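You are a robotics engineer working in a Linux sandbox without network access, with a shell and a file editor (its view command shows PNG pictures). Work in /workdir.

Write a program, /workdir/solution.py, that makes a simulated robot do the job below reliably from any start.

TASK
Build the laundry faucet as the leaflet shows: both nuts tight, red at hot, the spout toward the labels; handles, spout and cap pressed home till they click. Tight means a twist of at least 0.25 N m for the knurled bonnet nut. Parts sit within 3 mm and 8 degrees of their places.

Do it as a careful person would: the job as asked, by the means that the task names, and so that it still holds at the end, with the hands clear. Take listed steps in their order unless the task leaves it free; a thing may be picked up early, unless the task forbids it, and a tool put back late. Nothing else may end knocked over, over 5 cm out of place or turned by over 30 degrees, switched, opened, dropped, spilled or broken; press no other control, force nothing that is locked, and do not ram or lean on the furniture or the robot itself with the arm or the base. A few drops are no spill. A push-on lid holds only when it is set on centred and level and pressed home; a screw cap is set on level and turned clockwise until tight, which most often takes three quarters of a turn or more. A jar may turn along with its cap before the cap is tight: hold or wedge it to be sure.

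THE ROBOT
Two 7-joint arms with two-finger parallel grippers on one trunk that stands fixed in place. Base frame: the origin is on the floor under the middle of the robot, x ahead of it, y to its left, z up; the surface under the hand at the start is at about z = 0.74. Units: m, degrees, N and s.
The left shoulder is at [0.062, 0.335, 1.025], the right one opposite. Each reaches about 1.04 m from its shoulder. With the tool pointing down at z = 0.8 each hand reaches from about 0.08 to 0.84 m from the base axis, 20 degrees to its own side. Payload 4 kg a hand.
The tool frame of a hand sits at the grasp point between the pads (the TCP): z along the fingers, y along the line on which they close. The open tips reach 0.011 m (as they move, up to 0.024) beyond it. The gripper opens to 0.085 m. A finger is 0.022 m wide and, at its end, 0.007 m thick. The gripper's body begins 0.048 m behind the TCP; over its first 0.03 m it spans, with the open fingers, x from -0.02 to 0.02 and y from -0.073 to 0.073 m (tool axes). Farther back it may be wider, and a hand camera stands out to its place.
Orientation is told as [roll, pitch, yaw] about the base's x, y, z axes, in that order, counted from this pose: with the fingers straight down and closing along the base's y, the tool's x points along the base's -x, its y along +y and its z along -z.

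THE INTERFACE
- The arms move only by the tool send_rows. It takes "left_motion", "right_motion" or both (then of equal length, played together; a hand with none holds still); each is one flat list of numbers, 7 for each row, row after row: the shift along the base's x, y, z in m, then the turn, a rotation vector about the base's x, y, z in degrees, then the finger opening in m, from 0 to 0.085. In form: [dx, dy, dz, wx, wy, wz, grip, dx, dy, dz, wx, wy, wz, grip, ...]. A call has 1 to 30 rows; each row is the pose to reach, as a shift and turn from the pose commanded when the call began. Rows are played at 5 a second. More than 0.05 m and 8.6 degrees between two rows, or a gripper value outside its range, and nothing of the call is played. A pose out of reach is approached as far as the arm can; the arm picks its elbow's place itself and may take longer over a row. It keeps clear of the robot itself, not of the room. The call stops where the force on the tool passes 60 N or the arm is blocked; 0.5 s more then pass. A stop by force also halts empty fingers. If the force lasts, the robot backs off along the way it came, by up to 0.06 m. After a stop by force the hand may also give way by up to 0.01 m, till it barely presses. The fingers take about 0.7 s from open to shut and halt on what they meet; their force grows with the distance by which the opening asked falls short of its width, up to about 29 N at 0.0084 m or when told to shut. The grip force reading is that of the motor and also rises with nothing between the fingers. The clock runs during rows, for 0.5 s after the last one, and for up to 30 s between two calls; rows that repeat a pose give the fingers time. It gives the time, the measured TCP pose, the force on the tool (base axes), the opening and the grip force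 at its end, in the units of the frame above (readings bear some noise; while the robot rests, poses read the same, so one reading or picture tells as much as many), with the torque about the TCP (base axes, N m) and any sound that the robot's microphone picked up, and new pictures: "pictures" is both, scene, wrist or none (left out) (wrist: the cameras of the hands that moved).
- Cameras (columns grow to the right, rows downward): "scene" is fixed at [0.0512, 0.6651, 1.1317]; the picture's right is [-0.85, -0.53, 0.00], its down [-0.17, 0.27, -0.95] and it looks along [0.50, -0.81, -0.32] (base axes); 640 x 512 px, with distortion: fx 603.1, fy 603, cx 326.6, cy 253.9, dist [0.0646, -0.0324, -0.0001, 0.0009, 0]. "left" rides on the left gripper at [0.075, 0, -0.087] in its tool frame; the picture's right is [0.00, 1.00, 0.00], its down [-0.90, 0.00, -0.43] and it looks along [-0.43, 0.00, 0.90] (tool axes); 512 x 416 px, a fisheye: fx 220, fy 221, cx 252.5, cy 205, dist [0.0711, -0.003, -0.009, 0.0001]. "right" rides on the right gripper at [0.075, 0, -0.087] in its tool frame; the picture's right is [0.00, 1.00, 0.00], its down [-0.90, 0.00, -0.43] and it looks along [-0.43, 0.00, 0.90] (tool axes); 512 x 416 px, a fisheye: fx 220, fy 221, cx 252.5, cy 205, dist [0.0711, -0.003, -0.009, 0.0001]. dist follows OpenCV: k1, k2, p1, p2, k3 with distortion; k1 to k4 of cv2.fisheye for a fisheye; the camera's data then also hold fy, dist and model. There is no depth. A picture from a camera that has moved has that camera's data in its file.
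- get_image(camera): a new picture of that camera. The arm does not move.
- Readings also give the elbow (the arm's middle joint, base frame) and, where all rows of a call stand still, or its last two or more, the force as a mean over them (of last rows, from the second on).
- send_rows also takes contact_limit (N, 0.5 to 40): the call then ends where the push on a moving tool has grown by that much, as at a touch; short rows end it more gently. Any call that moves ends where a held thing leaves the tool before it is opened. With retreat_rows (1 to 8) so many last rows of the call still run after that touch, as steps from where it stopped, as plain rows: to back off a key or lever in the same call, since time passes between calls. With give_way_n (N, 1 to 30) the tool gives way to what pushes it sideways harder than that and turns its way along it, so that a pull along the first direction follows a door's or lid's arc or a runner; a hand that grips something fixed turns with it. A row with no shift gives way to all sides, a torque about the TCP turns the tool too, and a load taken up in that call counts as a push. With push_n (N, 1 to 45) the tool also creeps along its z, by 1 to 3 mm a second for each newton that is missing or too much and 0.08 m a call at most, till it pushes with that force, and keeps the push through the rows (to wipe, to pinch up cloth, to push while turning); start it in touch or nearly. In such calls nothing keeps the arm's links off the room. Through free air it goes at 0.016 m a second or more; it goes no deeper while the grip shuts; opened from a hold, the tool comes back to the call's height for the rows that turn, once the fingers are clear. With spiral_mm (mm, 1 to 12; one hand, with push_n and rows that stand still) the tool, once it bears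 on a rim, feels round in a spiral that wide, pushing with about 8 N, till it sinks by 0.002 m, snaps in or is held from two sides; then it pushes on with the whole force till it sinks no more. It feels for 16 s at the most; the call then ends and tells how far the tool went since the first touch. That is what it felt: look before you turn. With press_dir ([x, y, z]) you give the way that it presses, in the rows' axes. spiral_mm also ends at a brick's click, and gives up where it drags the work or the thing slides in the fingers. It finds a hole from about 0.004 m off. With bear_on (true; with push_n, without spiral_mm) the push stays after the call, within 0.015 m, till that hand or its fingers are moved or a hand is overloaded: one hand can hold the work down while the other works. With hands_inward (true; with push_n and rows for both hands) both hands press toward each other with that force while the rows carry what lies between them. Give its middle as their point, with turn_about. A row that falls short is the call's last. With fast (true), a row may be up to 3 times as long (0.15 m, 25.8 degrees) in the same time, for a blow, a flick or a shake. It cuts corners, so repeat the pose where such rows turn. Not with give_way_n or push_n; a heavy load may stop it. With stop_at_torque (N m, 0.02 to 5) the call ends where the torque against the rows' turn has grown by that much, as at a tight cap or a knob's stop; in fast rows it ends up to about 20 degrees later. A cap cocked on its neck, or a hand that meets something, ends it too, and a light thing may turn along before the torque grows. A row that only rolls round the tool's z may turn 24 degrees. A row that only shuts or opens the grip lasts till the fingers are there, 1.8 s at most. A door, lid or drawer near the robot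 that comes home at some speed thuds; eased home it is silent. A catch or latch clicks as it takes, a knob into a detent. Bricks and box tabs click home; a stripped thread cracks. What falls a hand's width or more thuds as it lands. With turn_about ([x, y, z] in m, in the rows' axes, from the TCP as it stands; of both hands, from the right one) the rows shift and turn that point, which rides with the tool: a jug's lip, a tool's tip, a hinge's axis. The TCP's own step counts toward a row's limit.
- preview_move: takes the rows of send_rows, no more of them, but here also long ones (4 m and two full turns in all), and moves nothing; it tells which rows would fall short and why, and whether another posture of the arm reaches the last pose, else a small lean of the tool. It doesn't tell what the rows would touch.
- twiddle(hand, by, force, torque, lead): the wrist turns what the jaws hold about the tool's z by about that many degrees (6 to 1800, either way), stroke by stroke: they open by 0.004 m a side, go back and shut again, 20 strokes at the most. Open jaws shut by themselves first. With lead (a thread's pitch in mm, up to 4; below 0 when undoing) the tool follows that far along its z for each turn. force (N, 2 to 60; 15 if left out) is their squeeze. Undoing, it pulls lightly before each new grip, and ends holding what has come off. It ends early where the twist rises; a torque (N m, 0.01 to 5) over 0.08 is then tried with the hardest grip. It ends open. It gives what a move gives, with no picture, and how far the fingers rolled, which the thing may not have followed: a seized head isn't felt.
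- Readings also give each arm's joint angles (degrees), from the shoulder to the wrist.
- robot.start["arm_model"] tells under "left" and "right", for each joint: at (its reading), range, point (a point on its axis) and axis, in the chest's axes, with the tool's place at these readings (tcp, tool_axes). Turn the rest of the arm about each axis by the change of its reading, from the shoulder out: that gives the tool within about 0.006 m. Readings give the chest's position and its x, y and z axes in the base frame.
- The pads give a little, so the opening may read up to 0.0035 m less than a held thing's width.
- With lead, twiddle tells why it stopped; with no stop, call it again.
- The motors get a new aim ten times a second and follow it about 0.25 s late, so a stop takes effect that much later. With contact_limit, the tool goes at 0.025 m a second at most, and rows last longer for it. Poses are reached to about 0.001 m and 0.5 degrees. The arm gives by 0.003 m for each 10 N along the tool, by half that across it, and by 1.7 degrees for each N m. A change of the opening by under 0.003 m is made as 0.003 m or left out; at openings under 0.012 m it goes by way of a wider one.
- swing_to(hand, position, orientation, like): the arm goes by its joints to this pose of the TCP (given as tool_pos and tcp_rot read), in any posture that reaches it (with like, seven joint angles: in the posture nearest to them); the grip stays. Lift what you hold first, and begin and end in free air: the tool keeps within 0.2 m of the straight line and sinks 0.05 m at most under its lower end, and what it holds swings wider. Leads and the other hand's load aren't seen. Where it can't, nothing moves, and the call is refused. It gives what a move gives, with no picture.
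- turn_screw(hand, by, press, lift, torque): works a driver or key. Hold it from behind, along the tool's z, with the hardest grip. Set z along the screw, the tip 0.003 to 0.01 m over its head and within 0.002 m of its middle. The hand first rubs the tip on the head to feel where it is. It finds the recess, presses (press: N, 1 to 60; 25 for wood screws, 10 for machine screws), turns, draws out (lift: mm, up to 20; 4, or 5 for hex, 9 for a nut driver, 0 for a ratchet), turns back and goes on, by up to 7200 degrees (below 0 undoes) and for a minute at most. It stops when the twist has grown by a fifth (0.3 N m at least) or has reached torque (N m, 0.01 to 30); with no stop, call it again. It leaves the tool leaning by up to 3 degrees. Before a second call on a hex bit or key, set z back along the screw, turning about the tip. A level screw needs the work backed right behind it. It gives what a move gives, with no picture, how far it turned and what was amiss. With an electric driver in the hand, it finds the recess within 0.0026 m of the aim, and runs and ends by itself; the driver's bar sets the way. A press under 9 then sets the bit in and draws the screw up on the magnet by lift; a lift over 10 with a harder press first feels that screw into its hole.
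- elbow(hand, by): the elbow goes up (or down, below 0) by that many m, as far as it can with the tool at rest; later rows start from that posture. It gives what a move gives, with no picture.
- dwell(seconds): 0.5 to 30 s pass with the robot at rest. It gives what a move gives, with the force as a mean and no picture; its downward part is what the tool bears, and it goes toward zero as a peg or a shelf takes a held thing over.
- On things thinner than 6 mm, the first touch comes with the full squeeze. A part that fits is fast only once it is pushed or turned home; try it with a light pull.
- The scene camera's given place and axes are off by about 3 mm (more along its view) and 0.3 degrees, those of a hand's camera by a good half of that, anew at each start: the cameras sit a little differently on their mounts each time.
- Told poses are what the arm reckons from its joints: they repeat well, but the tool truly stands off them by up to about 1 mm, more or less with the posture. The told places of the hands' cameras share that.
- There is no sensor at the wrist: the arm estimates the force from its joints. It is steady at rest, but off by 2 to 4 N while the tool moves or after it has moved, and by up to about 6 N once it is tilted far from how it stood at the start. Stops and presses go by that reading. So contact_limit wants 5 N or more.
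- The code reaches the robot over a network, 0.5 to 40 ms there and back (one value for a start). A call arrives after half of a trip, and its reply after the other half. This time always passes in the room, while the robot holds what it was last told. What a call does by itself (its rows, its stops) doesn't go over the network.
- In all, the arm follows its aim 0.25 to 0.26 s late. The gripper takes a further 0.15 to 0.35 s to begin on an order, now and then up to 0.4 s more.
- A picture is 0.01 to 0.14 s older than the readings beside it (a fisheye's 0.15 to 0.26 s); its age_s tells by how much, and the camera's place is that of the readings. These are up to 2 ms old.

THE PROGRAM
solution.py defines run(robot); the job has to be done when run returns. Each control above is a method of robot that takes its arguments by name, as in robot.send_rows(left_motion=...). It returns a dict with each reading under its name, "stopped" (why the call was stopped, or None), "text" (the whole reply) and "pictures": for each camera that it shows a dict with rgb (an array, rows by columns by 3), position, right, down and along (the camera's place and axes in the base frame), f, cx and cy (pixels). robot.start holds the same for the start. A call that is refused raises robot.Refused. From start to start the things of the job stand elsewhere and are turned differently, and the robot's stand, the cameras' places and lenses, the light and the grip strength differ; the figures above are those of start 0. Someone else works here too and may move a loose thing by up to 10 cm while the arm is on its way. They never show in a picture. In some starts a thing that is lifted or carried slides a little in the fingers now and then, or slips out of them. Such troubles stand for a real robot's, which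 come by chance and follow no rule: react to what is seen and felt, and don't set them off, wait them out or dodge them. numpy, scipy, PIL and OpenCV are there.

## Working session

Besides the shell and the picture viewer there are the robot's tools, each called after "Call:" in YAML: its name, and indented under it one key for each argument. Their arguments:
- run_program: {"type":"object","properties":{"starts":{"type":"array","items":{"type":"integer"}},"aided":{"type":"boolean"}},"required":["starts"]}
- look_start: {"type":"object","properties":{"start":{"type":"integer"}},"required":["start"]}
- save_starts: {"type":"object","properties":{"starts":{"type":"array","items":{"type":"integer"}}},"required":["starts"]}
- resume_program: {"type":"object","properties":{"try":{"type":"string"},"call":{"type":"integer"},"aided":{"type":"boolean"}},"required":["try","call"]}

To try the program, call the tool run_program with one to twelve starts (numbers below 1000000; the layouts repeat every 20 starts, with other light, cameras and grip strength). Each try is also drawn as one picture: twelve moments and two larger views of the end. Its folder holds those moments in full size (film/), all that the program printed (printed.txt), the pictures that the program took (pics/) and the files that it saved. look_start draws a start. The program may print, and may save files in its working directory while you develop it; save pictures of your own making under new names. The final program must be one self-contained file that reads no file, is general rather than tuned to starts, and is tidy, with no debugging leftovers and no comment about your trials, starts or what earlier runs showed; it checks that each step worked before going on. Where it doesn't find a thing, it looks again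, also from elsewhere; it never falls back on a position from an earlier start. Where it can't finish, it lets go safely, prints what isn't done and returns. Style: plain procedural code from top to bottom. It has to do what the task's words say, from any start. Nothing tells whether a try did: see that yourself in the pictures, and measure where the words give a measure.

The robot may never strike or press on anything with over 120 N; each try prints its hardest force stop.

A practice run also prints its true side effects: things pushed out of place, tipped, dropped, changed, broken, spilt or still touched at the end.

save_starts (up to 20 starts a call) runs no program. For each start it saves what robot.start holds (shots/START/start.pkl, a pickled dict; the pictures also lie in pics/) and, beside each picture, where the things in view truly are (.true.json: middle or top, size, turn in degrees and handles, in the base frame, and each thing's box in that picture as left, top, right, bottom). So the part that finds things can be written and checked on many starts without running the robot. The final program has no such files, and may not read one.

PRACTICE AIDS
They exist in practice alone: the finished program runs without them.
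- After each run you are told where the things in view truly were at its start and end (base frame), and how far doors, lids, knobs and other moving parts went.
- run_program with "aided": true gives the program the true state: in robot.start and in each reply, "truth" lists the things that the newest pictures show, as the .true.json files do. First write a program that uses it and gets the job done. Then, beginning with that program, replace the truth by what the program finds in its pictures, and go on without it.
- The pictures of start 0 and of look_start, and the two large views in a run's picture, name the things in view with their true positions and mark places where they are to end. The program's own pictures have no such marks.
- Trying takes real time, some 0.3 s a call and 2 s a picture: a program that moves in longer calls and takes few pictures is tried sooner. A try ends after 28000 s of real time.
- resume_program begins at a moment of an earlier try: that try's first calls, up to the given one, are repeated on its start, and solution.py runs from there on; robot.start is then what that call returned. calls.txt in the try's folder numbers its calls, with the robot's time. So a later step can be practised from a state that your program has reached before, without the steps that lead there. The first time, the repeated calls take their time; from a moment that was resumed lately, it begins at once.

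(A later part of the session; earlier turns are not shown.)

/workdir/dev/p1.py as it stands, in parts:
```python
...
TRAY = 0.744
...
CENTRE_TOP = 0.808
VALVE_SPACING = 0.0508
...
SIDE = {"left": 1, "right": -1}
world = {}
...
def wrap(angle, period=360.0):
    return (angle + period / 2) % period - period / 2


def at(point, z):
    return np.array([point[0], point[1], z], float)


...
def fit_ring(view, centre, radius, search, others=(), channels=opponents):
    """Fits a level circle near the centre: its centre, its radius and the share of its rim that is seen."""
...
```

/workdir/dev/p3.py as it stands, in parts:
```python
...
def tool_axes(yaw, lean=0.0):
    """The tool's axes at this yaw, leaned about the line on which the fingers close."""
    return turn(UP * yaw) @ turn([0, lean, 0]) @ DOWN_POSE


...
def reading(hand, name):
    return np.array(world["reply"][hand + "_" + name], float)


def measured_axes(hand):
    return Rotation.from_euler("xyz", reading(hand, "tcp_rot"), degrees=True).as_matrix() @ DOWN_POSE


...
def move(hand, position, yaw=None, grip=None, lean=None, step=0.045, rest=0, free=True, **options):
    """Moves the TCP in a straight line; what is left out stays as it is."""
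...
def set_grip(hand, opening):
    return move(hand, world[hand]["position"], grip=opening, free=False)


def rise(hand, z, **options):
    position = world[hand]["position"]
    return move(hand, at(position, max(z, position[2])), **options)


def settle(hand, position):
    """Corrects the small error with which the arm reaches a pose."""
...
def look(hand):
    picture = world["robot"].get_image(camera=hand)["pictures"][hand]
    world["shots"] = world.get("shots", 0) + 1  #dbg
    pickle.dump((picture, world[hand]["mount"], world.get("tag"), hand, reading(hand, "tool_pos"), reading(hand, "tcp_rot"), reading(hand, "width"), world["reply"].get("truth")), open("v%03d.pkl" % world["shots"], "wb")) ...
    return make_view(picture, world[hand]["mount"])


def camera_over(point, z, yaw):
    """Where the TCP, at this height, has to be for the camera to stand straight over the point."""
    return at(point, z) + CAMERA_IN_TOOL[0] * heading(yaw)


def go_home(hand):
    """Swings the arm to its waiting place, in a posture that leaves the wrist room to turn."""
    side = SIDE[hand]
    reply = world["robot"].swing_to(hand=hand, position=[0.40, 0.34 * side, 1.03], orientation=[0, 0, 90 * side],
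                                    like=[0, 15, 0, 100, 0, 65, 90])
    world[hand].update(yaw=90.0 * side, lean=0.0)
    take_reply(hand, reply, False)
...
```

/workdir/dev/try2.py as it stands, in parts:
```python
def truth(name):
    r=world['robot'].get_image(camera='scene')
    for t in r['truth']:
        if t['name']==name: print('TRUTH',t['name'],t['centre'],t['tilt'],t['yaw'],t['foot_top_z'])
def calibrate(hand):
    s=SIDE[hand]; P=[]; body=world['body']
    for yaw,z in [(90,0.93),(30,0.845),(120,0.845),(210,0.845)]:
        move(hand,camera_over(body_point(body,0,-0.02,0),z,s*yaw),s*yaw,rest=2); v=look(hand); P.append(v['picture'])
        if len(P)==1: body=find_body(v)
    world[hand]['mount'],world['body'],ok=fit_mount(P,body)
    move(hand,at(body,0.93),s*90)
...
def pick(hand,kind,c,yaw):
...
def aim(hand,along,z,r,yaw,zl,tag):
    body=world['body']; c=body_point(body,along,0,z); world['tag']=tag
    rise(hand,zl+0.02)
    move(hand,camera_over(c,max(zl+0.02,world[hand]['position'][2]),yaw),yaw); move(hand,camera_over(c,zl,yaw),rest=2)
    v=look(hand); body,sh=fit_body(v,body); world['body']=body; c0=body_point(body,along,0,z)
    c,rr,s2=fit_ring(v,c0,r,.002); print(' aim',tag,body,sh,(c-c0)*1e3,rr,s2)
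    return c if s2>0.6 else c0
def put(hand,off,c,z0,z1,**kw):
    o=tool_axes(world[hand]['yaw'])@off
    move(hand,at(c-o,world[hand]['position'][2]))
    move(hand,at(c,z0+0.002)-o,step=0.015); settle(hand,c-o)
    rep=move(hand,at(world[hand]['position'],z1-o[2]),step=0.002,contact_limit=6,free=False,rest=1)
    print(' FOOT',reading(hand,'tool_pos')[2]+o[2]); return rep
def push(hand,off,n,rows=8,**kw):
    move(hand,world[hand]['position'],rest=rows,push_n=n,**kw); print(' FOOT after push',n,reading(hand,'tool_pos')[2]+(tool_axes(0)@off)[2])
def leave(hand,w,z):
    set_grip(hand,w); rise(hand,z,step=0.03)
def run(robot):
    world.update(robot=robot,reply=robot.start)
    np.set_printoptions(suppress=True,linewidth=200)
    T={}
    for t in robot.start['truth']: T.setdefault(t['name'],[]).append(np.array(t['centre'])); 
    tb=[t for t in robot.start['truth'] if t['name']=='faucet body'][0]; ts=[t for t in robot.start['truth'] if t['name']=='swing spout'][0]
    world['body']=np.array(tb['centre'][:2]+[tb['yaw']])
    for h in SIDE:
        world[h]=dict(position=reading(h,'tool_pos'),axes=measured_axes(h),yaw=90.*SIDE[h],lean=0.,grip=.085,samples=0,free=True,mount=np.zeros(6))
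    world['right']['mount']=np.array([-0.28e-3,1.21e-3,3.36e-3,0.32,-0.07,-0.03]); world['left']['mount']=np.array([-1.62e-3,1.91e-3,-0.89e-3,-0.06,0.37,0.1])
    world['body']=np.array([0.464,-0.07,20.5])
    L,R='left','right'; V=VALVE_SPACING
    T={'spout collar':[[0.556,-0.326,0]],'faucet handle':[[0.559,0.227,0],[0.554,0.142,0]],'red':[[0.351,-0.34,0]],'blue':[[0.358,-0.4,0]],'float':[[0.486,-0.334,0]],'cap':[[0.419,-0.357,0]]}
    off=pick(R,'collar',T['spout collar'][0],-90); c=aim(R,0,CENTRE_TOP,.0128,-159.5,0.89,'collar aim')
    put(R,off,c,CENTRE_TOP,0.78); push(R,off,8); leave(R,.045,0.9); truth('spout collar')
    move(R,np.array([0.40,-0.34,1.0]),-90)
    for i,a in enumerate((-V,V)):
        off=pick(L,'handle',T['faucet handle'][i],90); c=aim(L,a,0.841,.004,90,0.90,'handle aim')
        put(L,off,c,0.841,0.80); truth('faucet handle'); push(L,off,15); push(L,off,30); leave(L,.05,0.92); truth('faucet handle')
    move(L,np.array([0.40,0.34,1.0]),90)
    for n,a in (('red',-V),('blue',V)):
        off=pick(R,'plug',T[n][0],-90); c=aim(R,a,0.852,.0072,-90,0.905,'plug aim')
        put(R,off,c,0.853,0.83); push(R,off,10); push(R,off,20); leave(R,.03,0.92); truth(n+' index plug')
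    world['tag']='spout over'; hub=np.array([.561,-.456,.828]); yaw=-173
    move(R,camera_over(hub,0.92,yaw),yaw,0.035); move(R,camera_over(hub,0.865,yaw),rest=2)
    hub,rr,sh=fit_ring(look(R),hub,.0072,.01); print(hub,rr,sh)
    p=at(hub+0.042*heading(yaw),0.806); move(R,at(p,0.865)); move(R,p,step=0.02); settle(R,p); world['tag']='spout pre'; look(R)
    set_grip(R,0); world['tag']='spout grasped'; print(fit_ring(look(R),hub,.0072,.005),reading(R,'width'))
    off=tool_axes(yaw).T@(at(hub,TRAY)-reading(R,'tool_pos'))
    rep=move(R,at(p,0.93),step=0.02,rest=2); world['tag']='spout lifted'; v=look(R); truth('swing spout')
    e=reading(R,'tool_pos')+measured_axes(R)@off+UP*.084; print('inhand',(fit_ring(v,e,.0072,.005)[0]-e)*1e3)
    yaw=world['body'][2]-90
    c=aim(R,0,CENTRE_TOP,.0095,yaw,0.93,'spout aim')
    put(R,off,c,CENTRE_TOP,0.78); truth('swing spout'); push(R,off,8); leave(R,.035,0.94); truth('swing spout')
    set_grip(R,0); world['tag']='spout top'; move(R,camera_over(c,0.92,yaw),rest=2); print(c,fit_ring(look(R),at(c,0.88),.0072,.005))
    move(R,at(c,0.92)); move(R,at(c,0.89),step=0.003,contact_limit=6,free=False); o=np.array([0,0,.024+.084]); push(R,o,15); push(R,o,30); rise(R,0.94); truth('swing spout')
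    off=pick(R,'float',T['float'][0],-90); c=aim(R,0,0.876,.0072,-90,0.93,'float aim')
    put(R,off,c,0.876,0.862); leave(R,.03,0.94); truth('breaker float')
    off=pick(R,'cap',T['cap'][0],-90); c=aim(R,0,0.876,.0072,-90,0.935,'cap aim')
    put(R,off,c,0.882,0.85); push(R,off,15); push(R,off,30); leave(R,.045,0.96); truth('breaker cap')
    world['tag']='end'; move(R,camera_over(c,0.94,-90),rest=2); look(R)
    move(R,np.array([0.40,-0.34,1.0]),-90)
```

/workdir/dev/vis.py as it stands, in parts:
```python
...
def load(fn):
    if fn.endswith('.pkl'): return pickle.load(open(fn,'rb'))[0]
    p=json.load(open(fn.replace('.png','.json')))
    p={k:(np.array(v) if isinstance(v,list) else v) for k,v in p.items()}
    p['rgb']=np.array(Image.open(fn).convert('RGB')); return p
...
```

View /tmp/a.png

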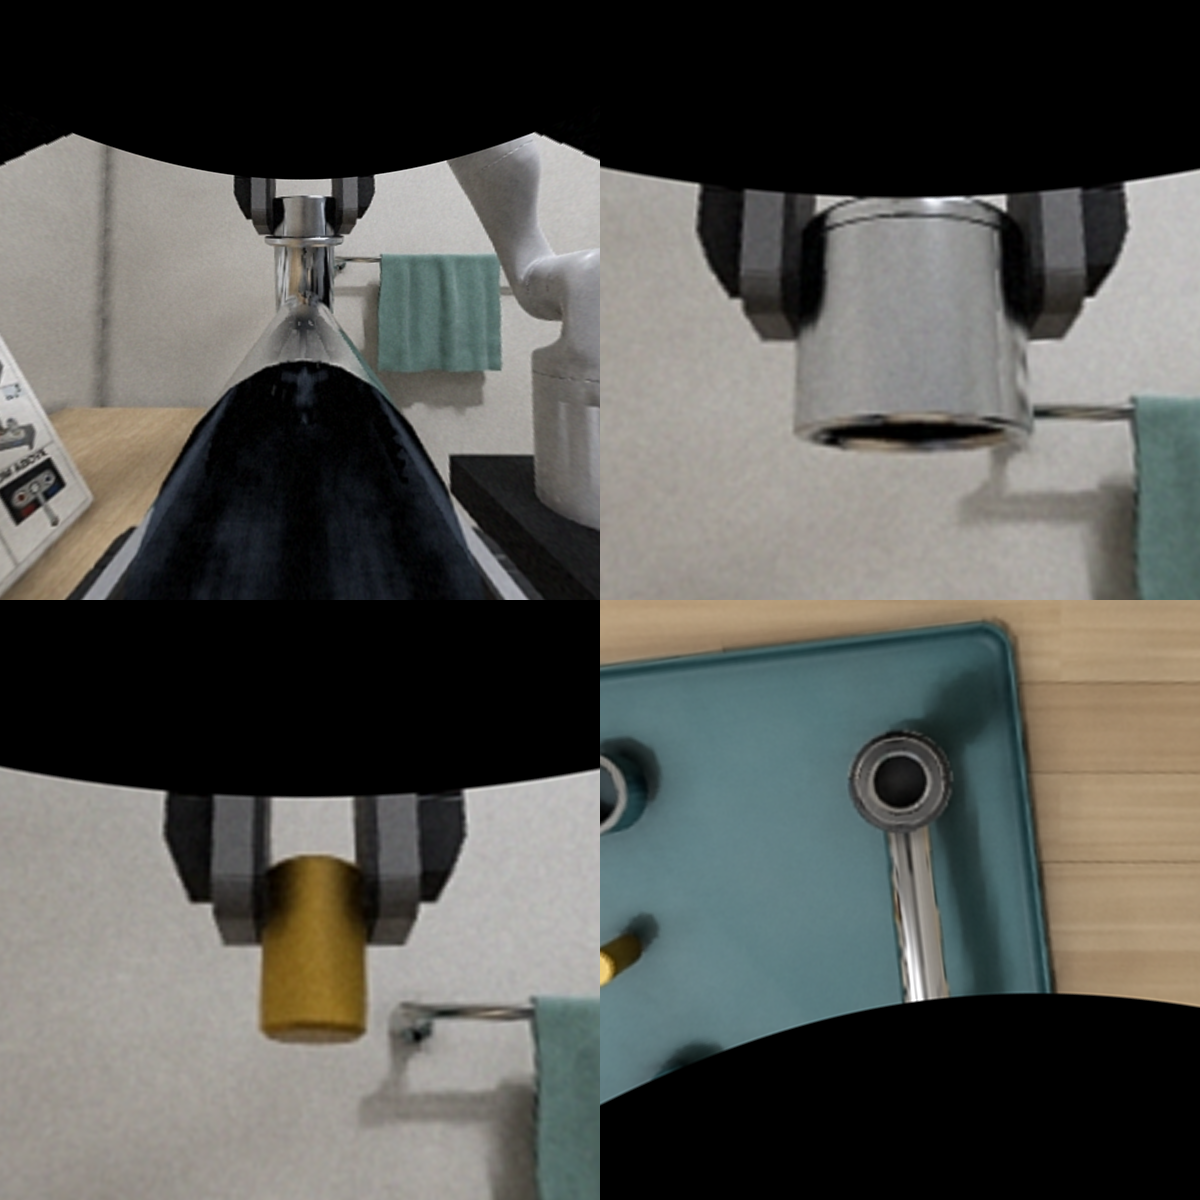

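```bash
cd /workdir; python3 - <<'E'
import pickle,numpy as np
s=pickle.load(open('shots/0/start.pkl','rb'))
for h in ('left','right'):
    m=s['arm_model'][h]
    print(h, m if not isinstance(m,dict) else '')
    if isinstance(m,dict):
        for k,v in m.items(): print(' ',k,v)
E
grep -n "joint" runs/005_start0/printed.txt | head; python3 - <<'E'
import json,glob
for i in range(20):
    T={}
    for f in glob.glob(f'/workdir/shots/{i}/pics/*.true.json'):
        for t in json.load(open(f))['things']: T.setdefault(t['name'],t)
    b=T.get('faucet body'); s=T.get('swing spout')
    print(i,b['centre'],b['yaw'],s and (s['handles'],s['yaw']), [ (k,T[k]['centre'],T[k]['yaw']) for k in T if 'tray' in k])
E
```

```text
left 
  at [17.47, 23.65, -23.06, 77.73, 9.13, 80.47, 139.74]
  range [[-175.0, 175.0], [-126.0, 126.0], [-175.0, 175.0], [2.0, 145.0], [-175.0, 175.0], [-117.0, 117.0], [-175.0, 175.0]]
  point [[0.06, 0.33, -0.1284], [0.0616, 0.3351, 0.0], [0.144, 0.3159, 0.1927], [0.2206, 0.2856, 0.3864], [0.3734, 0.1478, 0.3528], [0.4529, 0.0801, 0.3353], [0.4527, 0.0799, 0.1678]]
  axis [[0.0, 0.0, -1.0], [0.3001, 0.9539, 0.0], [0.3826, -0.1204, 0.916], [0.6185, 0.7699, -0.1571], [0.752, -0.6379, -0.1659], [0.6468, 0.7626, -0.0007], [-0.0007, -0.0003, -1.0]]
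  slides [False, False, False, False, False, False, False]
  tcp [0.4526, 0.0798, 0.0258]
  tool_axes [[-1.0, 0.0008, 0.0007], [0.0008, 1.0, -0.0003], [-0.0007, -0.0003, -1.0]]
right 
  at [-40.05, 25.29, -86.75, 86.21, 25.31, 91.9, 134.57]
  range [[-175.0, 175.0], [-126.0, 126.0], [-175.0, 175.0], [2.0, 145.0], [-175.0, 175.0], [-117.0, 117.0], [-175.0, 175.0]]
  point [[0.06, -0.33, -0.1284], [0.0565, -0.3341, 0.0], [0.1212, -0.3968, 0.1902], [0.1858, -0.4507, 0.3832], [0.328, -0.2984, 0.3933], [0.4022, -0.2229, 0.3971], [0.4024, -0.2226, 0.2296]]
  axis [[0.0, 0.0, 1.0], [0.6434, 0.7655, 0.0], [-0.327, 0.2748, -0.9042], [-0.6545, 0.6243, 0.4265], [-0.7018, -0.7115, -0.0357], [-0.7119, 0.7023, -0.0008], [-0.0023, -0.0012, 1.0]]
  slides [False, False, False, False, False, False, False]
  tcp [0.4028, -0.2224, 0.0876]
  tool_axes [[-1.0, 0.0006, -0.0023], [0.0006, 1.0, 0.0012], [0.0023, 0.0012, -1.0]]
152:right_joint angles: [-1.5, 7.6, 0.3, 107.3, 0.1, 65.1, 91.7]
168:right_joint angles: [-1.5, 7.6, 0.3, 107.3, 0.1, 65.1, 91.7]
182:right_joint angles: [-1.5, 7.6, 0.3, 107.3, 0.1, 65.1, 91.7]
228:right_joint angles: [-1.6, 7.6, 0.3, 107.3, 0.1, 65.1, 91.7]
242:right_joint angles: [-1.6, 7.6, 0.3, 107.3, 0.1, 65.1, 91.7]
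0 [0.465, -0.07, 0.776] 20.0 ([[0.561, -0.456, 0.794]], -83.0) [('teal valve tray', [0.454, 0.198, 0.746], -93.0)]
1 [0.424, -0.089, 0.776] 1.0 ([[0.523, -0.485, 0.794]], -101.0) [('teal spout tray', [0.448, -0.399, 0.757], -101.0)]
2 [0.593, 0.005, 0.776] 88.0 ([[0.644, -0.335, 0.794]], -95.0) [('teal spout tray', [0.561, -0.258, 0.757], -95.0)]
3 [0.554, -0.082, 0.776] 82.0 ([[0.643, -0.442, 0.794]], -83.0) [('teal valve tray', [0.564, 0.28, 0.746], -93.0)]
4 [0.387, 0.077, 0.776] -41.0 ([[0.476, -0.285, 0.794]], -87.0) [('teal valve tray', [0.402, 0.373, 0.746], -89.0)]
5 [0.479, 0.052, 0.776] 63.0 ([[0.543, -0.304, 0.794]], -80.0) [('teal valve tray', [0.437, 0.347, 0.746], -99.0)]
6 [0.448, -0.01, 0.776] 128.0 ([[0.583, -0.402, 0.794]], -89.0) [('teal spout tray', [0.492, -0.333, 0.757], -89.0)]
7 [0.566, -0.029, 0.776] -154.0 ([[0.64, -0.397, 0.794]], -93.0) [('teal valve tray', [0.54, 0.26, 0.746], -89.0)]
8 [0.615, 0.089, 0.776] -158.0 ([[0.675, -0.313, 0.794]], -88.0) [('teal valve tray', [0.601, 0.405, 0.746], -93.0)]
9 [0.461, 0.01, 0.776] -9.0 ([[0.589, -0.351, 0.794]], -86.0) [('teal valve tray', [0.495, 0.287, 0.746], -87.0)]
10 [0.403, -0.063, 0.776] 16.0 ([[0.555, -0.503, 0.794]], -88.0) [('teal valve tray', [0.433, 0.217, 0.746], -87.0)]
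11 [0.561, -0.035, 0.776] -17.0 ([[0.708, -0.366, 0.794]], -82.0) [('teal valve tray', [0.611, 0.275, 0.746], -92.0)]
12 [0.58, 0.052, 0.776] 177.0 ([[0.685, -0.318, 0.794]], -93.0) [('teal valve tray', [0.587, 0.347, 0.746], -89.0)]
13 [0.595, -0.057, 0.776] 87.0 ([[0.69, -0.437, 0.794]], -82.0) [('teal spout tray', [0.591, -0.381, 0.757], -82.0)]
14 [0.521, -0.016, 0.776] 104.0 ([[0.65, -0.365, 0.794]], -82.0) [('teal spout tray', [0.552, -0.308, 0.757], -82.0)]
15 [0.492, -0.082, 0.776] -16.0 ([[0.648, -0.435, 0.794]], -94.0) [('teal spout tray', [0.563, -0.36, 0.757], -94.0)]
16 [0.623, -0.052, 0.776] -97.0 ([[0.64, -0.423, 0.794]], -87.0) [('teal valve tray', [0.567, 0.271, 0.746], -95.0)]
17 [0.434, -0.066, 0.776] -21.0 ([[0.601, -0.394, 0.794]], -77.0) [('teal spout tray', [0.497, -0.346, 0.757], -77.0)]
18 [0.553, -0.066, 0.776] 69.0 ([[0.673, -0.401, 0.794]], -90.0) [('teal spout tray', [0.584, -0.331, 0.757], -90.0)]
19 [0.482, -0.049, 0.776] -108.0 ([[0.564, -0.402, 0.794]], -94.0) [('teal spout tray', [0.479, -0.326, 0.757], -94.0)]
```

```bash
cd /workdir/dev; python3 - <<'E'
s=open('try2.py').read()
head=s[:s.index('def run(robot):')]
head=head.replace("move(hand,at(c,z0+0.002)-o,step=0.015)","move(hand,at(c,z0+0.006)-o,step=0.015)")
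run='''
def run(robot):
    world.update(robot=robot,reply=robot.start)
    np.set_printoptions(suppress=True,linewidth=200)
    for h in SIDE:
        world[h]=dict(position=reading(h,'tool_pos'),axes=measured_axes(h),yaw=0.,lean=0.,grip=.085,samples=0,free=True,mount=np.zeros(6))
    L,R='left','right'; V=VALVE_SPACING
    go_home(L); go_home(R)
    T={}
    for t in robot.start['truth']+robot.get_image(camera='right')['truth']+robot.get_image(camera='scene')['truth']: T[t['name']]=t
    tb=T['faucet body']; ts=T['swing spout']
    world['body']=np.array(tb['centre'][:2]+[tb['yaw']])
    calibrate(R); by=world['body'][2]
    yaw=-140+wrap(by+140,180)
    off=pick(R,'collar',T['spout collar']['centre'],-90); c=aim(R,0,CENTRE_TOP,.0128,yaw,0.89,'collar aim')
    put(R,off,c,CENTRE_TOP,0.78); leave(R,.045,0.9); truth('spout collar')
    world['tag']='spout over'; hub=at(ts['handles'][0],.828); gy=wrap(ts['yaw']+90)-90
    if abs(wrap(yaw-by))>90: gy-=180
    move(R,camera_over(hub,0.92,gy),gy,0.045); move(R,camera_over(hub,0.865,gy),rest=2)
    hub,rr,sh=fit_ring(look(R),hub,.0072,.01); print(hub,rr,sh)
    p=at(hub,TRAY+0.0695+0.024); move(R,at(p,0.865)); move(R,p,step=0.02); settle(R,p); world['tag']='spout pre'; look(R)
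    set_grip(R,0); world['tag']='spout grasped'; look(R)
    off=tool_axes(gy).T@(at(hub,TRAY)-reading(R,'tool_pos')); off[1]=0
    rep=move(R,at(p,0.97),step=0.02,rest=2); world['tag']='spout lifted'; v=look(R); truth('swing spout')
    c=aim(R,0,CENTRE_TOP,.0095,yaw,0.97,'spout aim'); truth('swing spout')
    put(R,off,c,CENTRE_TOP,0.78); truth('swing spout'); push(R,off,8,3,spiral_mm=3); truth('swing spout'); push(R,off,18); truth('swing spout'); leave(R,.035,0.92); truth('swing spout')
    set_grip(R,0.012); world['tag']='spout top'; move(R,camera_over(c,0.92,yaw),rest=2); print(c,fit_ring(look(R),at(c,0.876),.0072,.005))
    move(R,at(c,0.92)); move(R,at(c,0.89),step=0.003,contact_limit=6,free=False); o=np.array([0,0,.024+.084]); push(R,o,15); push(R,o,25);push(R,o,35); rise(R,0.94); truth('swing spout')
    off=pick(R,'float',T['breaker float']['centre'],-90); c=aim(R,0,0.876,.0072,yaw,0.93,'float aim')
    put(R,off,c,0.876,0.862); leave(R,.03,0.94); truth('breaker float')
    off=pick(R,'cap',T['breaker cap']['centre'],-90); c=aim(R,0,0.876,.0072,yaw,0.935,'cap aim')
    put(R,off,c,0.882,0.85); truth('breaker cap'); push(R,off,12); push(R,off,20); push(R,off,30); leave(R,.045,0.96); truth('breaker cap')
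    world['tag']='end'; move(R,camera_over(c,0.94,yaw),rest=2); look(R)
    move(R,np.array([0.40,-0.34,1.0]),-90)
'''
open('try3.py','w').write(head+run)
E
cat p1.py p3.py try3.py > ../solution.py
```

```text
(no output)
```

Call:
run_program:
  starts: [0,2,7,12]
  aided: true

```text
start 0: the program ran to its end; ended at 169 s after 130 calls; force stops 0; side effects: none; picture: runs/007_start0/film.png
truly, at the start (base frame, m): faucet body middle [0.465, -0.07, 0.776], turned 20.0 degrees; rubber valve seat middle [0.351, 0.24, 0.748], turned -93.0 degrees; valve cartridge middle [0.416, 0.236, 0.764], turned -93.0 degrees; red index plug middle [0.351, -0.34, 0.752], turned -83.0 degrees; rubber valve seat middle [0.346, 0.155, 0.748], turned -93.0 degrees; valve cartridge middle [0.411, 0.151, 0.764], turned -93.0 degrees; blue index plug middle [0.358, -0.4, 0.752], turned -83.0 degrees; spout collar middle [0.556, -0.326, 0.753], turned -83.0 degrees; breaker float middle [0.486, -0.334, 0.755], turned -83.0 degrees; knurled bonnet nut middle [0.484, 0.232, 0.752], turned -93.0 degrees; faucet handle middle [0.559, 0.227, 0.758], turned -93.0 degrees; knurled bonnet nut middle [0.479, 0.147, 0.752], turned -93.0 degrees; faucet handle middle [0.554, 0.142, 0.758], turned -93.0 degrees; swing spout middle [0.499, -0.464, 0.786], turned -83.0 degrees; breaker cap middle [0.419, -0.357, 0.76], turned -83.0 degrees; teal valve tray middle [0.454, 0.198, 0.746], turned -93.0 degrees
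truly, at the end (base frame, m): faucet body middle [0.465, -0.07, 0.776], turned 20.0 degrees; rubber valve seat middle [0.351, 0.24, 0.748], turned -93.0 degrees; valve cartridge middle [0.416, 0.236, 0.764], turned -93.0 degrees; red index plug middle [0.351, -0.34, 0.752], turned -83.0 degrees; rubber valve seat middle [0.346, 0.155, 0.748], turned -93.0 degrees; valve cartridge middle [0.411, 0.151, 0.764], turned -93.0 degrees; blue index plug middle [0.358, -0.399, 0.752], turned -83.0 degrees; spout collar middle [0.465, -0.07, 0.801], turned -152.0 degrees; breaker float middle [0.465, -0.07, 0.874], turned -153.0 degrees; knurled bonnet nut middle [0.484, 0.232, 0.752], turned -93.0 degrees; faucet handle middle [0.559, 0.227, 0.758], turned -93.0 degrees; knurled bonnet nut middle [0.479, 0.147, 0.752], turned -93.0 degrees; faucet handle middle [0.554, 0.142, 0.758], turned -93.0 degrees; swing spout middle [0.488, -0.127, 0.834], turned 22.0 degrees; breaker cap middle [0.465, -0.07, 0.878], turned -148.0 degrees; teal spout tray middle [0.463, -0.397, 0.757], turned -83.0 degrees
140.4 r [ 419.1 -356.5  777.2] e [ 0.6  0.9 -0.1] [-0.2, 0.0, -90.2] F [1.6, -1.5, 2.3] w 0.0508  
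   t141.1 r [ 418.7 -357.8  777.1] e [ 0.6 -0.  -0.2] [-0.1, 0.0, -90.2] F [1.4, 0.0, 3.5] w 0.0508  
   t142.9 r [ 418.8 -357.8  777.1] e [ 0.7 -0.  -0.2] [-0.1, 0.0, -90.2] F [1.5, 0.0, 3.7] w 0.0308  
 grip 0.0308 28.7
   t144.3 r [ 418.8 -356.7  885.1] e [0.1 0.2 0.1] [-0.2, 0.0, -90.2] F [2.2, 0.1, 0.8] w 0.0308  
 off [0.00087985 0.         0.0331    ]
   t145.2 r [ 418.7 -356.9  955.3] e [ 0.  -0.   0.3] [-0.1, 0.0, -90.2] F [0.7, -0.2, -1.9] w 0.0308  
   t147.5 r [393.9 -94.9 954.2] e [ 0.   0.1 -0.8] [0.0, -0.2, -159.5] F [0.1, -0.5, 0.7] w 0.0308  
   t148.7 r [394.1 -95.  934.9] e [ 0.2  0.  -0.1] [0.0, -0.2, -159.4] F [-0.1, 0.4, 0.7] w 0.0308  
 aim cap aim [ 0.46452425 -0.06896679 20.40306055] 0.8881578947368421 [0.21459152 0.09120404 0.        ] 0.007483304635402828 0.9555555555555556
   t149.6 r [464.1 -68.7 934.4] e [ 0.2  0.5 -0.6] [0.0, -0.2, -159.4] F [0.8, 0.5, 1.4] w 0.0308  
   t150.3 r [463.5 -69.  921. ] e [-0.4  0.2 -0.1] [0.0, -0.1, -159.4] F [1.4, -0.1, 0.0] w 0.0308  
   t151.1 r [464.  -68.9 921.4] e [-0.3  0.4  0.3] [0.0, -0.1, -159.4] F [0.8, -0.6, -0.3] w 0.0308  
   t154.4 r [464.  -69.6 896.6] e [-0.3 -0.3 13.5] [-0.1, 0.1, -159.5] F [-1.1, -2.2, 2.6] w 0.0308 {'contact_limit': 6} stopped in row 14 (right hand): the force on the tool changed by as much as was asked; the commanded pose now lies on the row's line, as far along as the tool got
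 FOOT 0.8634999999999999
TRUTH breaker cap [0.465, -0.07, 0.879] 0 -152.0 [0.864, 0.895]
   t156.8 r [464.2 -69.5 896.3] e [ 0.2  0.1 -0.3] [0.0, 0.1, -159.5] F [-4.4, -4.6, 12.0] w 0.0308 {'push_n': 12} 
 FOOT after push 12 0.8632
   t159.1 r [465.  -69.4 892.2] e [ 0.8  0.1 -4.1] [0.2, 0.2, -159.6] F [-3.1, -4.1, 19.5] w 0.0304 {'push_n': 20} heard: snap
 FOOT after push 20 0.8591
   t161.4 r [466.6 -68.8 884.6] e [ 1.6  0.6 -7.6] [0.1, 0.5, -159.7] F [-4.0, -4.6, 30.1] w 0.0304 {'push_n': 30} 
 FOOT after push 30 0.8515
   t163.5 r [464.4 -69.5 868.6] e [ -2.2  -0.7 -16. ] [-0.2, -0.6, -159.7] F [1.3, -0.2, -0.8] w 0.0456  
   t165.0 r [464.3 -69.2 960.7] e [-0.1  0.3  0.7] [0.2, 0.0, -159.6] F [2.4, 0.0, 0.6] w 0.0456  
TRUTH breaker cap [0.465, -0.07, 0.878] 0 -148.0 [0.862, 0.894]
   t166.3 r [394.4 -95.2 939.5] e [-0.1 -0.1 -0.5] [-0.2, -0.3, -159.6] F [0.9, 1.0, 2.5] w 0.0456  
   t168.8 r [ 400.1 -341.2 1000.3] e [ 0.1 -1.2  0.3] [0.1, 0.1, -89.9] F [0.8, -0.5, -1.3] w 0.0456

start 2: the program ran to its end; ended at 175 s after 134 calls; force stops 0; side effects: none; picture: runs/007_start2/film.png
truly, at the start (base frame, m): faucet body middle [0.593, 0.005, 0.776], turned 88.0 degrees; rubber valve seat middle [0.439, 0.35, 0.748], turned -94.0 degrees; valve cartridge middle [0.504, 0.346, 0.764], turned -94.0 degrees; red index plug middle [0.462, -0.179, 0.752], turned -95.0 degrees; rubber valve seat middle [0.434, 0.265, 0.748], turned -94.0 degrees; valve cartridge middle [0.499, 0.261, 0.764], turned -94.0 degrees; blue index plug middle [0.457, -0.239, 0.752], turned -95.0 degrees; spout collar middle [0.665, -0.206, 0.753], turned -95.0 degrees; breaker float middle [0.595, -0.2, 0.755], turned -95.0 degrees; knurled bonnet nut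 middle [0.572, 0.341, 0.752], turned -94.0 degrees; faucet handle middle [0.647, 0.337, 0.758], turned -94.0 degrees; knurled bonnet nut middle [0.567, 0.256, 0.752], turned -94.0 degrees; faucet handle middle [0.642, 0.252, 0.758], turned -94.0 degrees; swing spout middle [0.583, -0.33, 0.786], turned -95.0 degrees; breaker cap middle [0.524, -0.209, 0.76], turned -95.0 degrees; teal spout tray middle [0.561, -0.258, 0.757], turned -95.0 degrees
truly, at the end (base frame, m): faucet body middle [0.593, 0.005, 0.776], turned 88.0 degrees; rubber valve seat middle [0.439, 0.35, 0.748], turned -94.0 degrees; valve cartridge middle [0.504, 0.346, 0.764], turned -94.0 degrees; red index plug middle [0.462, -0.179, 0.752], turned -95.0 degrees; rubber valve seat middle [0.434, 0.265, 0.748], turned -94.0 degrees; valve cartridge middle [0.499, 0.261, 0.764], turned -94.0 degrees; blue index plug middle [0.457, -0.239, 0.752], turned -95.0 degrees; spout collar middle [0.593, 0.005, 0.801], turned -97.0 degrees; breaker float middle [0.593, 0.005, 0.874], turned -97.0 degrees; knurled bonnet nut middle [0.572, 0.341, 0.752], turned -94.0 degrees; faucet handle middle [0.647, 0.337, 0.758], turned -94.0 degrees; knurled bonnet nut middle [0.567, 0.256, 0.752], turned -94.0 degrees; faucet handle middle [0.642, 0.252, 0.758], turned -94.0 degrees; swing spout middle [0.655, 0.007, 0.834], turned 92.0 degrees; breaker cap middle [0.593, 0.005, 0.878], turned -100.0 degrees; teal spout tray middle [0.56, -0.258, 0.757], turned -95.0 degrees
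04  
   t147.8 r [ 524.3 -208.7  776.9] e [ 0.2  0.  -0.3] [0.0, -0.1, -90.3] F [-0.8, -1.2, 1.3] w 0.0307  
 grip 0.0307 44.6
   t149.1 r [ 523.9 -209.2  884.9] e [-0.3 -0.1 -0.1] [0.0, -0.1, -90.3] F [-0.8, -0.5, 1.2] w 0.0307  
 off [-0.00035506  0.          0.0329    ]
   t150.0 r [ 524.4 -208.9  955.3] e [0.3 0.2 0.3] [0.0, -0.1, -90.3] F [-1.2, -0.1, 0.8] w 0.0307  
   t152.2 r [590.  -70.3 955.8] e [-0.1 -0.5  0.8] [0.2, 0.1, -91.6] F [-1.8, 0.2, 0.5] w 0.0307  
   t154.1 r [590.1 -69.1 935.1] e [-0.   0.7  0.1] [0.1, 0.0, -91.6] F [-0.3, -0.3, 1.0] w 0.0307  
 aim cap aim [ 0.59227006  0.0052715  88.38234187] 0.9342105263157895 [0.44114397 0.39080466 0.        ] 0.00747784888645635 1.0
   t155.0 r [592.8   6.  934.7] e [ 0.1 -0.  -0.3] [0.1, -0.2, -91.7] F [-0.8, -0.1, 1.3] w 0.0307  
   t155.8 r [592.4   6.4 921.9] e [-0.3  0.4  1. ] [0.2, 0.1, -91.7] F [-0.7, -0.5, 1.0] w 0.0307  
   t156.5 r [593.3   5.3 920.7] e [ 0.3 -0.4 -0.3] [0.1, 0.0, -91.7] F [-0.9, 0.1, 0.5] w 0.0307  
   t157.2 r [592.8   6.8 921.1] e [0.4 0.4 0.1] [0.1, 0.0, -91.6] F [-1.0, -0.8, 0.3] w 0.0307  
   t157.9 r [592.3   5.2 920.4] e [-0.  -0.4 -0.6] [0.1, 0.0, -91.6] F [-1.1, -0.2, 0.9] w 0.0307  
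   t161.4 r [592.4   5.6 896.5] e [ 0.1 -0.  13.6] [0.1, 0.0, -91.7] F [-0.2, -1.2, 3.7] w 0.0307 {'contact_limit': 6} stopped in row 15 (right hand): the force on the tool changed by as much as was asked; the commanded pose now lies on the row's line, as far along as the tool got
 FOOT 0.8635999999999999
TRUTH breaker cap [0.593, 0.005, 0.879] 0 -96.0 [0.864, 0.895]
   t163.8 r [592.8   5.8 896.2] e [ 0.4  0.2 -0.3] [0.2, 0.1, -91.7] F [-2.2, -2.7, 11.6] w 0.0307 {'push_n': 12} 
 FOOT after push 12 0.8633
   t166.1 r [592.9   5.6 895.4] e [ 0.1 -0.2 -0.8] [0.0, 0.0, -91.6] F [-4.5, -3.7, 19.4] w 0.0307 {'push_n': 20} heard: snap
 FOOT after push 20 0.8624999999999999
   t168.4 r [593.    6.6 890.6] e [ 0.1  1.  -4.8] [0.2, 0.2, -91.6] F [-5.1, -4.5, 28.5] w 0.0304 {'push_n': 30} 
 FOOT after push 30 0.8576999999999999
   t170.1 r [592.1   5.7 871.9] e [ -0.9  -0.9 -18.7] [-0.6, -0.2, -92.1] F [0.4, -1.5, 1.8] w 0.0456  
   t171.2 r [592.3   5.5 959.8] e [ 0.2 -0.2 -0.2] [-0.2, 0.1, -92.0] F [-0.7, -1.5, 0.8] w 0.0456  
TRUTH breaker cap [0.593, 0.005, 0.878] 0 -100.0 [0.862, 0.894]
   t172.5 r [590.2 -69.2 940. ] e [-0.1  0.1  0. ] [0.4, -0.2, -91.9] F [0.7, 0.1, 1.2] w 0.0456  
   t174.7 r [ 399.1 -340.6  999.8] e [-0.9 -0.6 -0.2] [0.4, 0.1, -89.9] F [0.0, 1.1, 0.7] w 0.0456

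start 7: the program ran to its end; ended at 169 s after 126 calls; force stops 0; side effects: none; picture: runs/007_start7/film.png
truly, at the start (base frame, m): faucet body middle [0.566, -0.029, 0.776], turned -154.0 degrees; rubber valve seat middle [0.434, 0.294, 0.748], turned -89.0 degrees; valve cartridge middle [0.499, 0.295, 0.764], turned -89.0 degrees; red index plug middle [0.453, -0.246, 0.752], turned -93.0 degrees; rubber valve seat middle [0.435, 0.209, 0.748], turned -89.0 degrees; valve cartridge middle [0.5, 0.21, 0.764], turned -89.0 degrees; blue index plug middle [0.45, -0.306, 0.752], turned -93.0 degrees; spout collar middle [0.657, -0.268, 0.753], turned -93.0 degrees; breaker float middle [0.587, -0.264, 0.755], turned -93.0 degrees; knurled bonnet nut middle [0.567, 0.295, 0.752], turned -89.0 degrees; faucet handle middle [0.642, 0.296, 0.758], turned -89.0 degrees; knurled bonnet nut middle [0.568, 0.21, 0.752], turned -89.0 degrees; faucet handle middle [0.643, 0.211, 0.758], turned -89.0 degrees; swing spout middle [0.578, -0.394, 0.786], turned -93.0 degrees; breaker cap middle [0.516, -0.275, 0.76], turned -93.0 degrees; teal valve tray middle [0.54, 0.26, 0.746], turned -89.0 degrees
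truly, at the end (base frame, m): faucet body middle [0.514, -0.057, 0.776], turned -157.0 degrees; rubber valve seat middle [0.434, 0.294, 0.748], turned -89.0 degrees; valve cartridge middle [0.499, 0.295, 0.764], turned -89.0 degrees; red index plug middle [0.452, -0.246, 0.752], turned -94.0 degrees; rubber valve seat middle [0.435, 0.209, 0.748], turned -89.0 degrees; valve cartridge middle [0.5, 0.21, 0.764], turned -89.0 degrees; blue index plug middle [0.448, -0.306, 0.752], turned -94.0 degrees; spout collar middle [0.513, -0.057, 0.801], turned -160.0 degrees; breaker float middle [0.563, -0.037, 0.803], turned -179.0 degrees; knurled bonnet nut middle [0.567, 0.295, 0.752], turned -89.0 degrees; faucet handle middle [0.642, 0.296, 0.758], turned -89.0 degrees; knurled bonnet nut middle [0.568, 0.21, 0.752], turned -89.0 degrees; faucet handle middle [0.643, 0.211, 0.758], turned -89.0 degrees; swing spout middle [0.536, -0.011, 0.79], turned -152.0 degrees; breaker cap middle [0.629, -0.003, 0.756], turned -71.0 degrees; teal spout tray middle [0.552, -0.322, 0.757], turned -94.0 degrees
6461121471 0.8111111111111111
   t137.2 r [ 515.4 -275.1  855.5] e [0.7 0.2 0.5] [-0.1, -0.2, -90.0] F [0.2, -1.0, -0.4] w 0.0504  
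   t138.5 r [ 514.3 -275.2  777.4] e [-0.4  0.1  0.1] [-0.1, -0.1, -90.0] F [0.4, -0.7, 1.1] w 0.0504  
   t139.2 r [ 515.3 -275.   777.7] e [0.3 0.4 0.4] [-0.1, 0.0, -90.0] F [-0.3, -0.3, -0.1] w 0.0504  
   t140.0 r [ 514.4 -275.3  777.6] e [0.  0.5 0.3] [-0.1, 0.0, -90.0] F [-0.2, -0.4, -0.1] w 0.0504  
   t141.8 r [ 514.6 -275.3  777.8] e [0.2 0.5 0.5] [-0.1, 0.0, -90.0] F [-0.5, -1.0, -0.1] w 0.0307  
 grip 0.0307 31.3
   t143.2 r [ 515.3 -275.4  885.4] e [ 0.6 -0.1  0.4] [-0.2, 0.0, -90.1] F [-0.7, -0.7, -0.7] w 0.0307  
 off [-0.00002765  0.          0.0338    ]
   t144.2 r [ 514.5 -275.2  955. ] e [-0.2  0.1 -0. ] [-0.1, 0.0, -90.0] F [1.0, -0.4, -0.6] w 0.0307  
   t146.5 r [497.7 -59.1 955.2] e [0.2 0.4 0.2] [0.1, 0.1, -154.0] F [0.5, -1.3, -0.4] w 0.0307  
   t147.6 r [497.5 -59.2 935.2] e [-0.   0.3  0.2] [0.1, 0.1, -154.5] F [-0.8, -0.8, -0.7] w 0.0307  
 aim cap aim [   0.56459209   -0.02597869 -153.50192294] 0.013157894736842105 [-1.28478693 -1.30646441  0.        ] 0.007836040974930925 0.13333333333333333
   t148.7 r [565.1 -26.4 935.3] e [ 0.5 -0.4  0.3] [0.1, 0.0, -154.5] F [-1.3, -1.2, -1.3] w 0.0307  
   t149.4 r [564.7 -26.1 922.5] e [ 0.1 -0.1  0.7] [0.1, 0.2, -154.5] F [-0.6, -0.5, -0.5] w 0.0307  
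   t154.1 r [564.6 -26.3 883.1] e [-0.  -0.3 -0.7] [0.1, 0.1, -154.5] F [0.0, -0.4, -0.9] w 0.0307 {'contact_limit': 6} 
 FOOT 0.8492999999999999
TRUTH breaker cap [0.565, -0.026, 0.865] 0 -158.0 [0.849, 0.881]
   t156.5 r [566.4 -26.1 846.7] e [  1.8  -0.1 -37.1] [0.3, 0.3, -154.5] F [-1.3, -1.1, 9.0] w 0.0307 {'push_n': 12} 
 FOOT after push 12 0.8129
   t158.9 r [569.  -24.9 843.1] e [ 2.6  1.2 -3.6] [0.3, 0.7, -154.5] F [-0.4, -1.8, 18.4] w 0.0307 {'push_n': 20} 
 FOOT after push 20 0.8092999999999999
   t161.2 r [572.3 -23.3 836.6] e [ 3.3  1.6 -6.5] [0.1, 0.6, -154.5] F [2.0, -1.2, 26.9] w 0.0305 {'push_n': 30} 
 FOOT after push 30 0.8028
   t163.0 r [569.8 -30.7 820.1] e [ -2.5  -7.4 -16.5] [-0.3, -1.2, -154.4] F [6.2, -4.2, 7.9] w 0.0497  
   t165.2 r [564.1 -26.  954.9] e [-5.7  4.7 -5.1] [-0.4, -0.4, -154.4] F [0.0, 0.6, 0.2] w 0.0456  
TRUTH breaker cap [0.629, -0.003, 0.756] 180 -71.0 [0.74, 0.771]
   t166.6 r [496.9 -58.2 940.1] e [-0.1  0.2  0.1] [0.1, 0.1, -154.4] F [1.6, 0.6, 0.1] w 0.0456  
   t169.0 r [ 399.3 -340.1  999.6] e [-0.7 -0.1 -0.4] [0.1, 0.1, -89.8] F [-0.6, -1.3, -0.7] w 0.0456

start 12: the program ran to its end; ended at 165 s after 127 calls; force stops 0; side effects: none; picture: runs/007_start12/film.png
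truly, at the start (base frame, m): faucet body middle [0.58, 0.052, 0.776], turned 177.0 degrees; rubber valve seat middle [0.481, 0.381, 0.748], turned -89.0 degrees; valve cartridge middle [0.546, 0.382, 0.764], turned -89.0 degrees; red index plug middle [0.497, -0.17, 0.752], turned -93.0 degrees; rubber valve seat middle [0.482, 0.296, 0.748], turned -89.0 degrees; valve cartridge middle [0.547, 0.297, 0.764], turned -89.0 degrees; blue index plug middle [0.494, -0.229, 0.752], turned -93.0 degrees; spout collar middle [0.701, -0.189, 0.753], turned -93.0 degrees; breaker float middle [0.631, -0.186, 0.755], turned -93.0 degrees; knurled bonnet nut middle [0.614, 0.383, 0.752], turned -89.0 degrees; faucet handle middle [0.689, 0.383, 0.758], turned -89.0 degrees; knurled bonnet nut middle [0.615, 0.298, 0.752], turned -89.0 degrees; faucet handle middle [0.69, 0.298, 0.758], turned -89.0 degrees; swing spout middle [0.624, -0.315, 0.786], turned -93.0 degrees; breaker cap middle [0.561, -0.197, 0.76], turned -93.0 degrees; teal valve tray middle [0.587, 0.347, 0.746], turned -89.0 degrees
truly, at the end (base frame, m): faucet body middle [0.58, 0.052, 0.776], turned 177.0 degrees; rubber valve seat middle [0.481, 0.381, 0.748], turned -89.0 degrees; valve cartridge middle [0.546, 0.382, 0.764], turned -89.0 degrees; red index plug middle [0.497, -0.169, 0.752], turned -93.0 degrees; rubber valve seat middle [0.482, 0.296, 0.748], turned -89.0 degrees; valve cartridge middle [0.547, 0.297, 0.764], turned -89.0 degrees; blue index plug middle [0.494, -0.229, 0.752], turned -93.0 degrees; spout collar middle [0.581, 0.052, 0.801], turned 174.0 degrees; breaker float middle [0.567, 0.101, 0.747], turned 19.0 degrees; knurled bonnet nut middle [0.614, 0.383, 0.752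], turned -89.0 degrees; faucet handle middle [0.689, 0.383, 0.758], turned -89.0 degrees; knurled bonnet nut middle [0.615, 0.298, 0.752], turned -89.0 degrees; faucet handle middle [0.69, 0.303, 0.758], turned -85.0 degrees; swing spout middle [0.585, 0.114, 0.834], turned 176.0 degrees; breaker cap middle [0.721, 0.273, 0.76], turned 1.0 degrees; teal spout tray middle [0.598, -0.244, 0.757], turned -93.0 degrees
0508  
   t138.7 r [ 560.7 -197.   777.2] e [ 0.1  0.6 -0.2] [-0.1, -0.1, -89.8] F [-2.4, 1.0, -0.1] w 0.0308  
 grip 0.0308 26.6
   t140.1 r [ 560.7 -197.6  885. ] e [-0.  -0.2  0. ] [-0.1, -0.1, -89.9] F [-1.6, 1.0, -1.8] w 0.0308  
 off [-0.00043304  0.          0.0332    ]
   t141.0 r [ 560.6 -197.2  955. ] e [-0.1  0.3 -0. ] [-0.1, -0.1, -89.8] F [-2.0, 2.0, -1.7] w 0.0308  
   t144.0 r [504.7  56.2 954.6] e [-0.   0.2 -0.4] [0.0, -0.2, 177.3] F [-0.7, 0.5, -1.1] w 0.0308  
   t145.1 r [505.1  56.  934.9] e [ 0.4 -0.  -0.1] [0.1, -0.1, 177.2] F [-1.4, 0.1, -0.3] w 0.0308  
 aim cap aim [  0.57949166   0.05196161 176.88635083] 0.743421052631579 [0.58253991 4.49067351 0.        ] 0.007445461644724515 0.5111111111111111
   t146.2 r [580.1  51.6 934.4] e [ 0.2 -0.3 -0.6] [0.0, 0.0, 177.1] F [-1.4, 1.2, 0.3] w 0.0308  
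   t146.8 r [580.6  52.7 924. ] e [0.7 0.8 2.8] [-0.2, 0.1, 177.2] F [-1.0, 1.9, 5.7] w 0.0308  
   t147.6 r [579.8  51.1 923.9] e [ 0.5 -0.2  2.4] [-0.2, 0.2, 177.1] F [-0.7, 1.7, 3.3] w 0.0308  
   t148.3 r [579.9  52.3 923.7] e [0.4 0.2 2.1] [-0.2, 0.1, 177.1] F [-1.4, 0.9, 4.1] w 0.0308  
   t149.0 r [579.8  52.3 923.7] e [0.3 0.5 2.1] [-0.2, 0.1, 177.1] F [-1.4, 1.0, 4.0] w 0.0308  
   t150.5 r [580.   53.1 923.4] e [ 0.5  1.3 40.2] [-0.5, 0.1, 177.2] F [-0.5, 1.6, 0.6] w 0.0308 {'contact_limit': 6} stopped in row 5 (right hand): the force on the tool changed by as much as was asked; the commanded pose now lies on the row's line, as far along as the tool got
 FOOT 0.8902
TRUTH breaker cap [0.58, 0.053, 0.906] 1 174.0 [0.89, 0.922]
   t152.9 r [580.9  53.2 922.5] e [ 0.9  0.1 -0.9] [-0.3, 0.6, 177.2] F [-1.4, 2.6, 13.2] w 0.0308 {'push_n': 12} 
 FOOT after push 12 0.8893
   t155.2 r [580.3  54.5 914. ] e [-0.6  1.3 -8.5] [-0.2, 0.0, 177.1] F [-2.7, 1.7, 17.6] w 0.0304 {'push_n': 20} 
 FOOT after push 20 0.8808
   t157.5 r [581.7  63.7 900.8] e [  1.4   9.2 -13.2] [-0.8, 0.6, 177.4] F [4.8, 12.9, 29.0] w 0.0304 {'push_n': 30} heard: snap
 FOOT after push 30 0.8676
   t159.5 r [581.3  55.9 887.9] e [ -0.4  -7.8 -12.9] [1.1, -0.6, 177.2] F [0.3, 5.8, 13.3] w 0.0528  
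   t160.6 r [578.7  50.3 948.4] e [ -2.6  -5.6 -11.6] [0.9, -0.6, 176.9] F [-2.5, 1.6, -1.6] w 0.0455  heard: thud
TRUTH breaker cap [0.687, 0.206, 0.76] 150 44.0 [0.736, 0.783]
   t162.0 r [504.6  56.2 940.2] e [0.  0.4 0.2] [0.0, -0.1, 176.9] F [-0.1, 1.5, -1.8] w 0.0455  
   t165.2 r [ 399.9 -340.   999.9] e [-0.1  0.  -0.1] [-0.1, 0.1, -89.7] F [-2.6, -0.5, 1.2] w 0.0455
```

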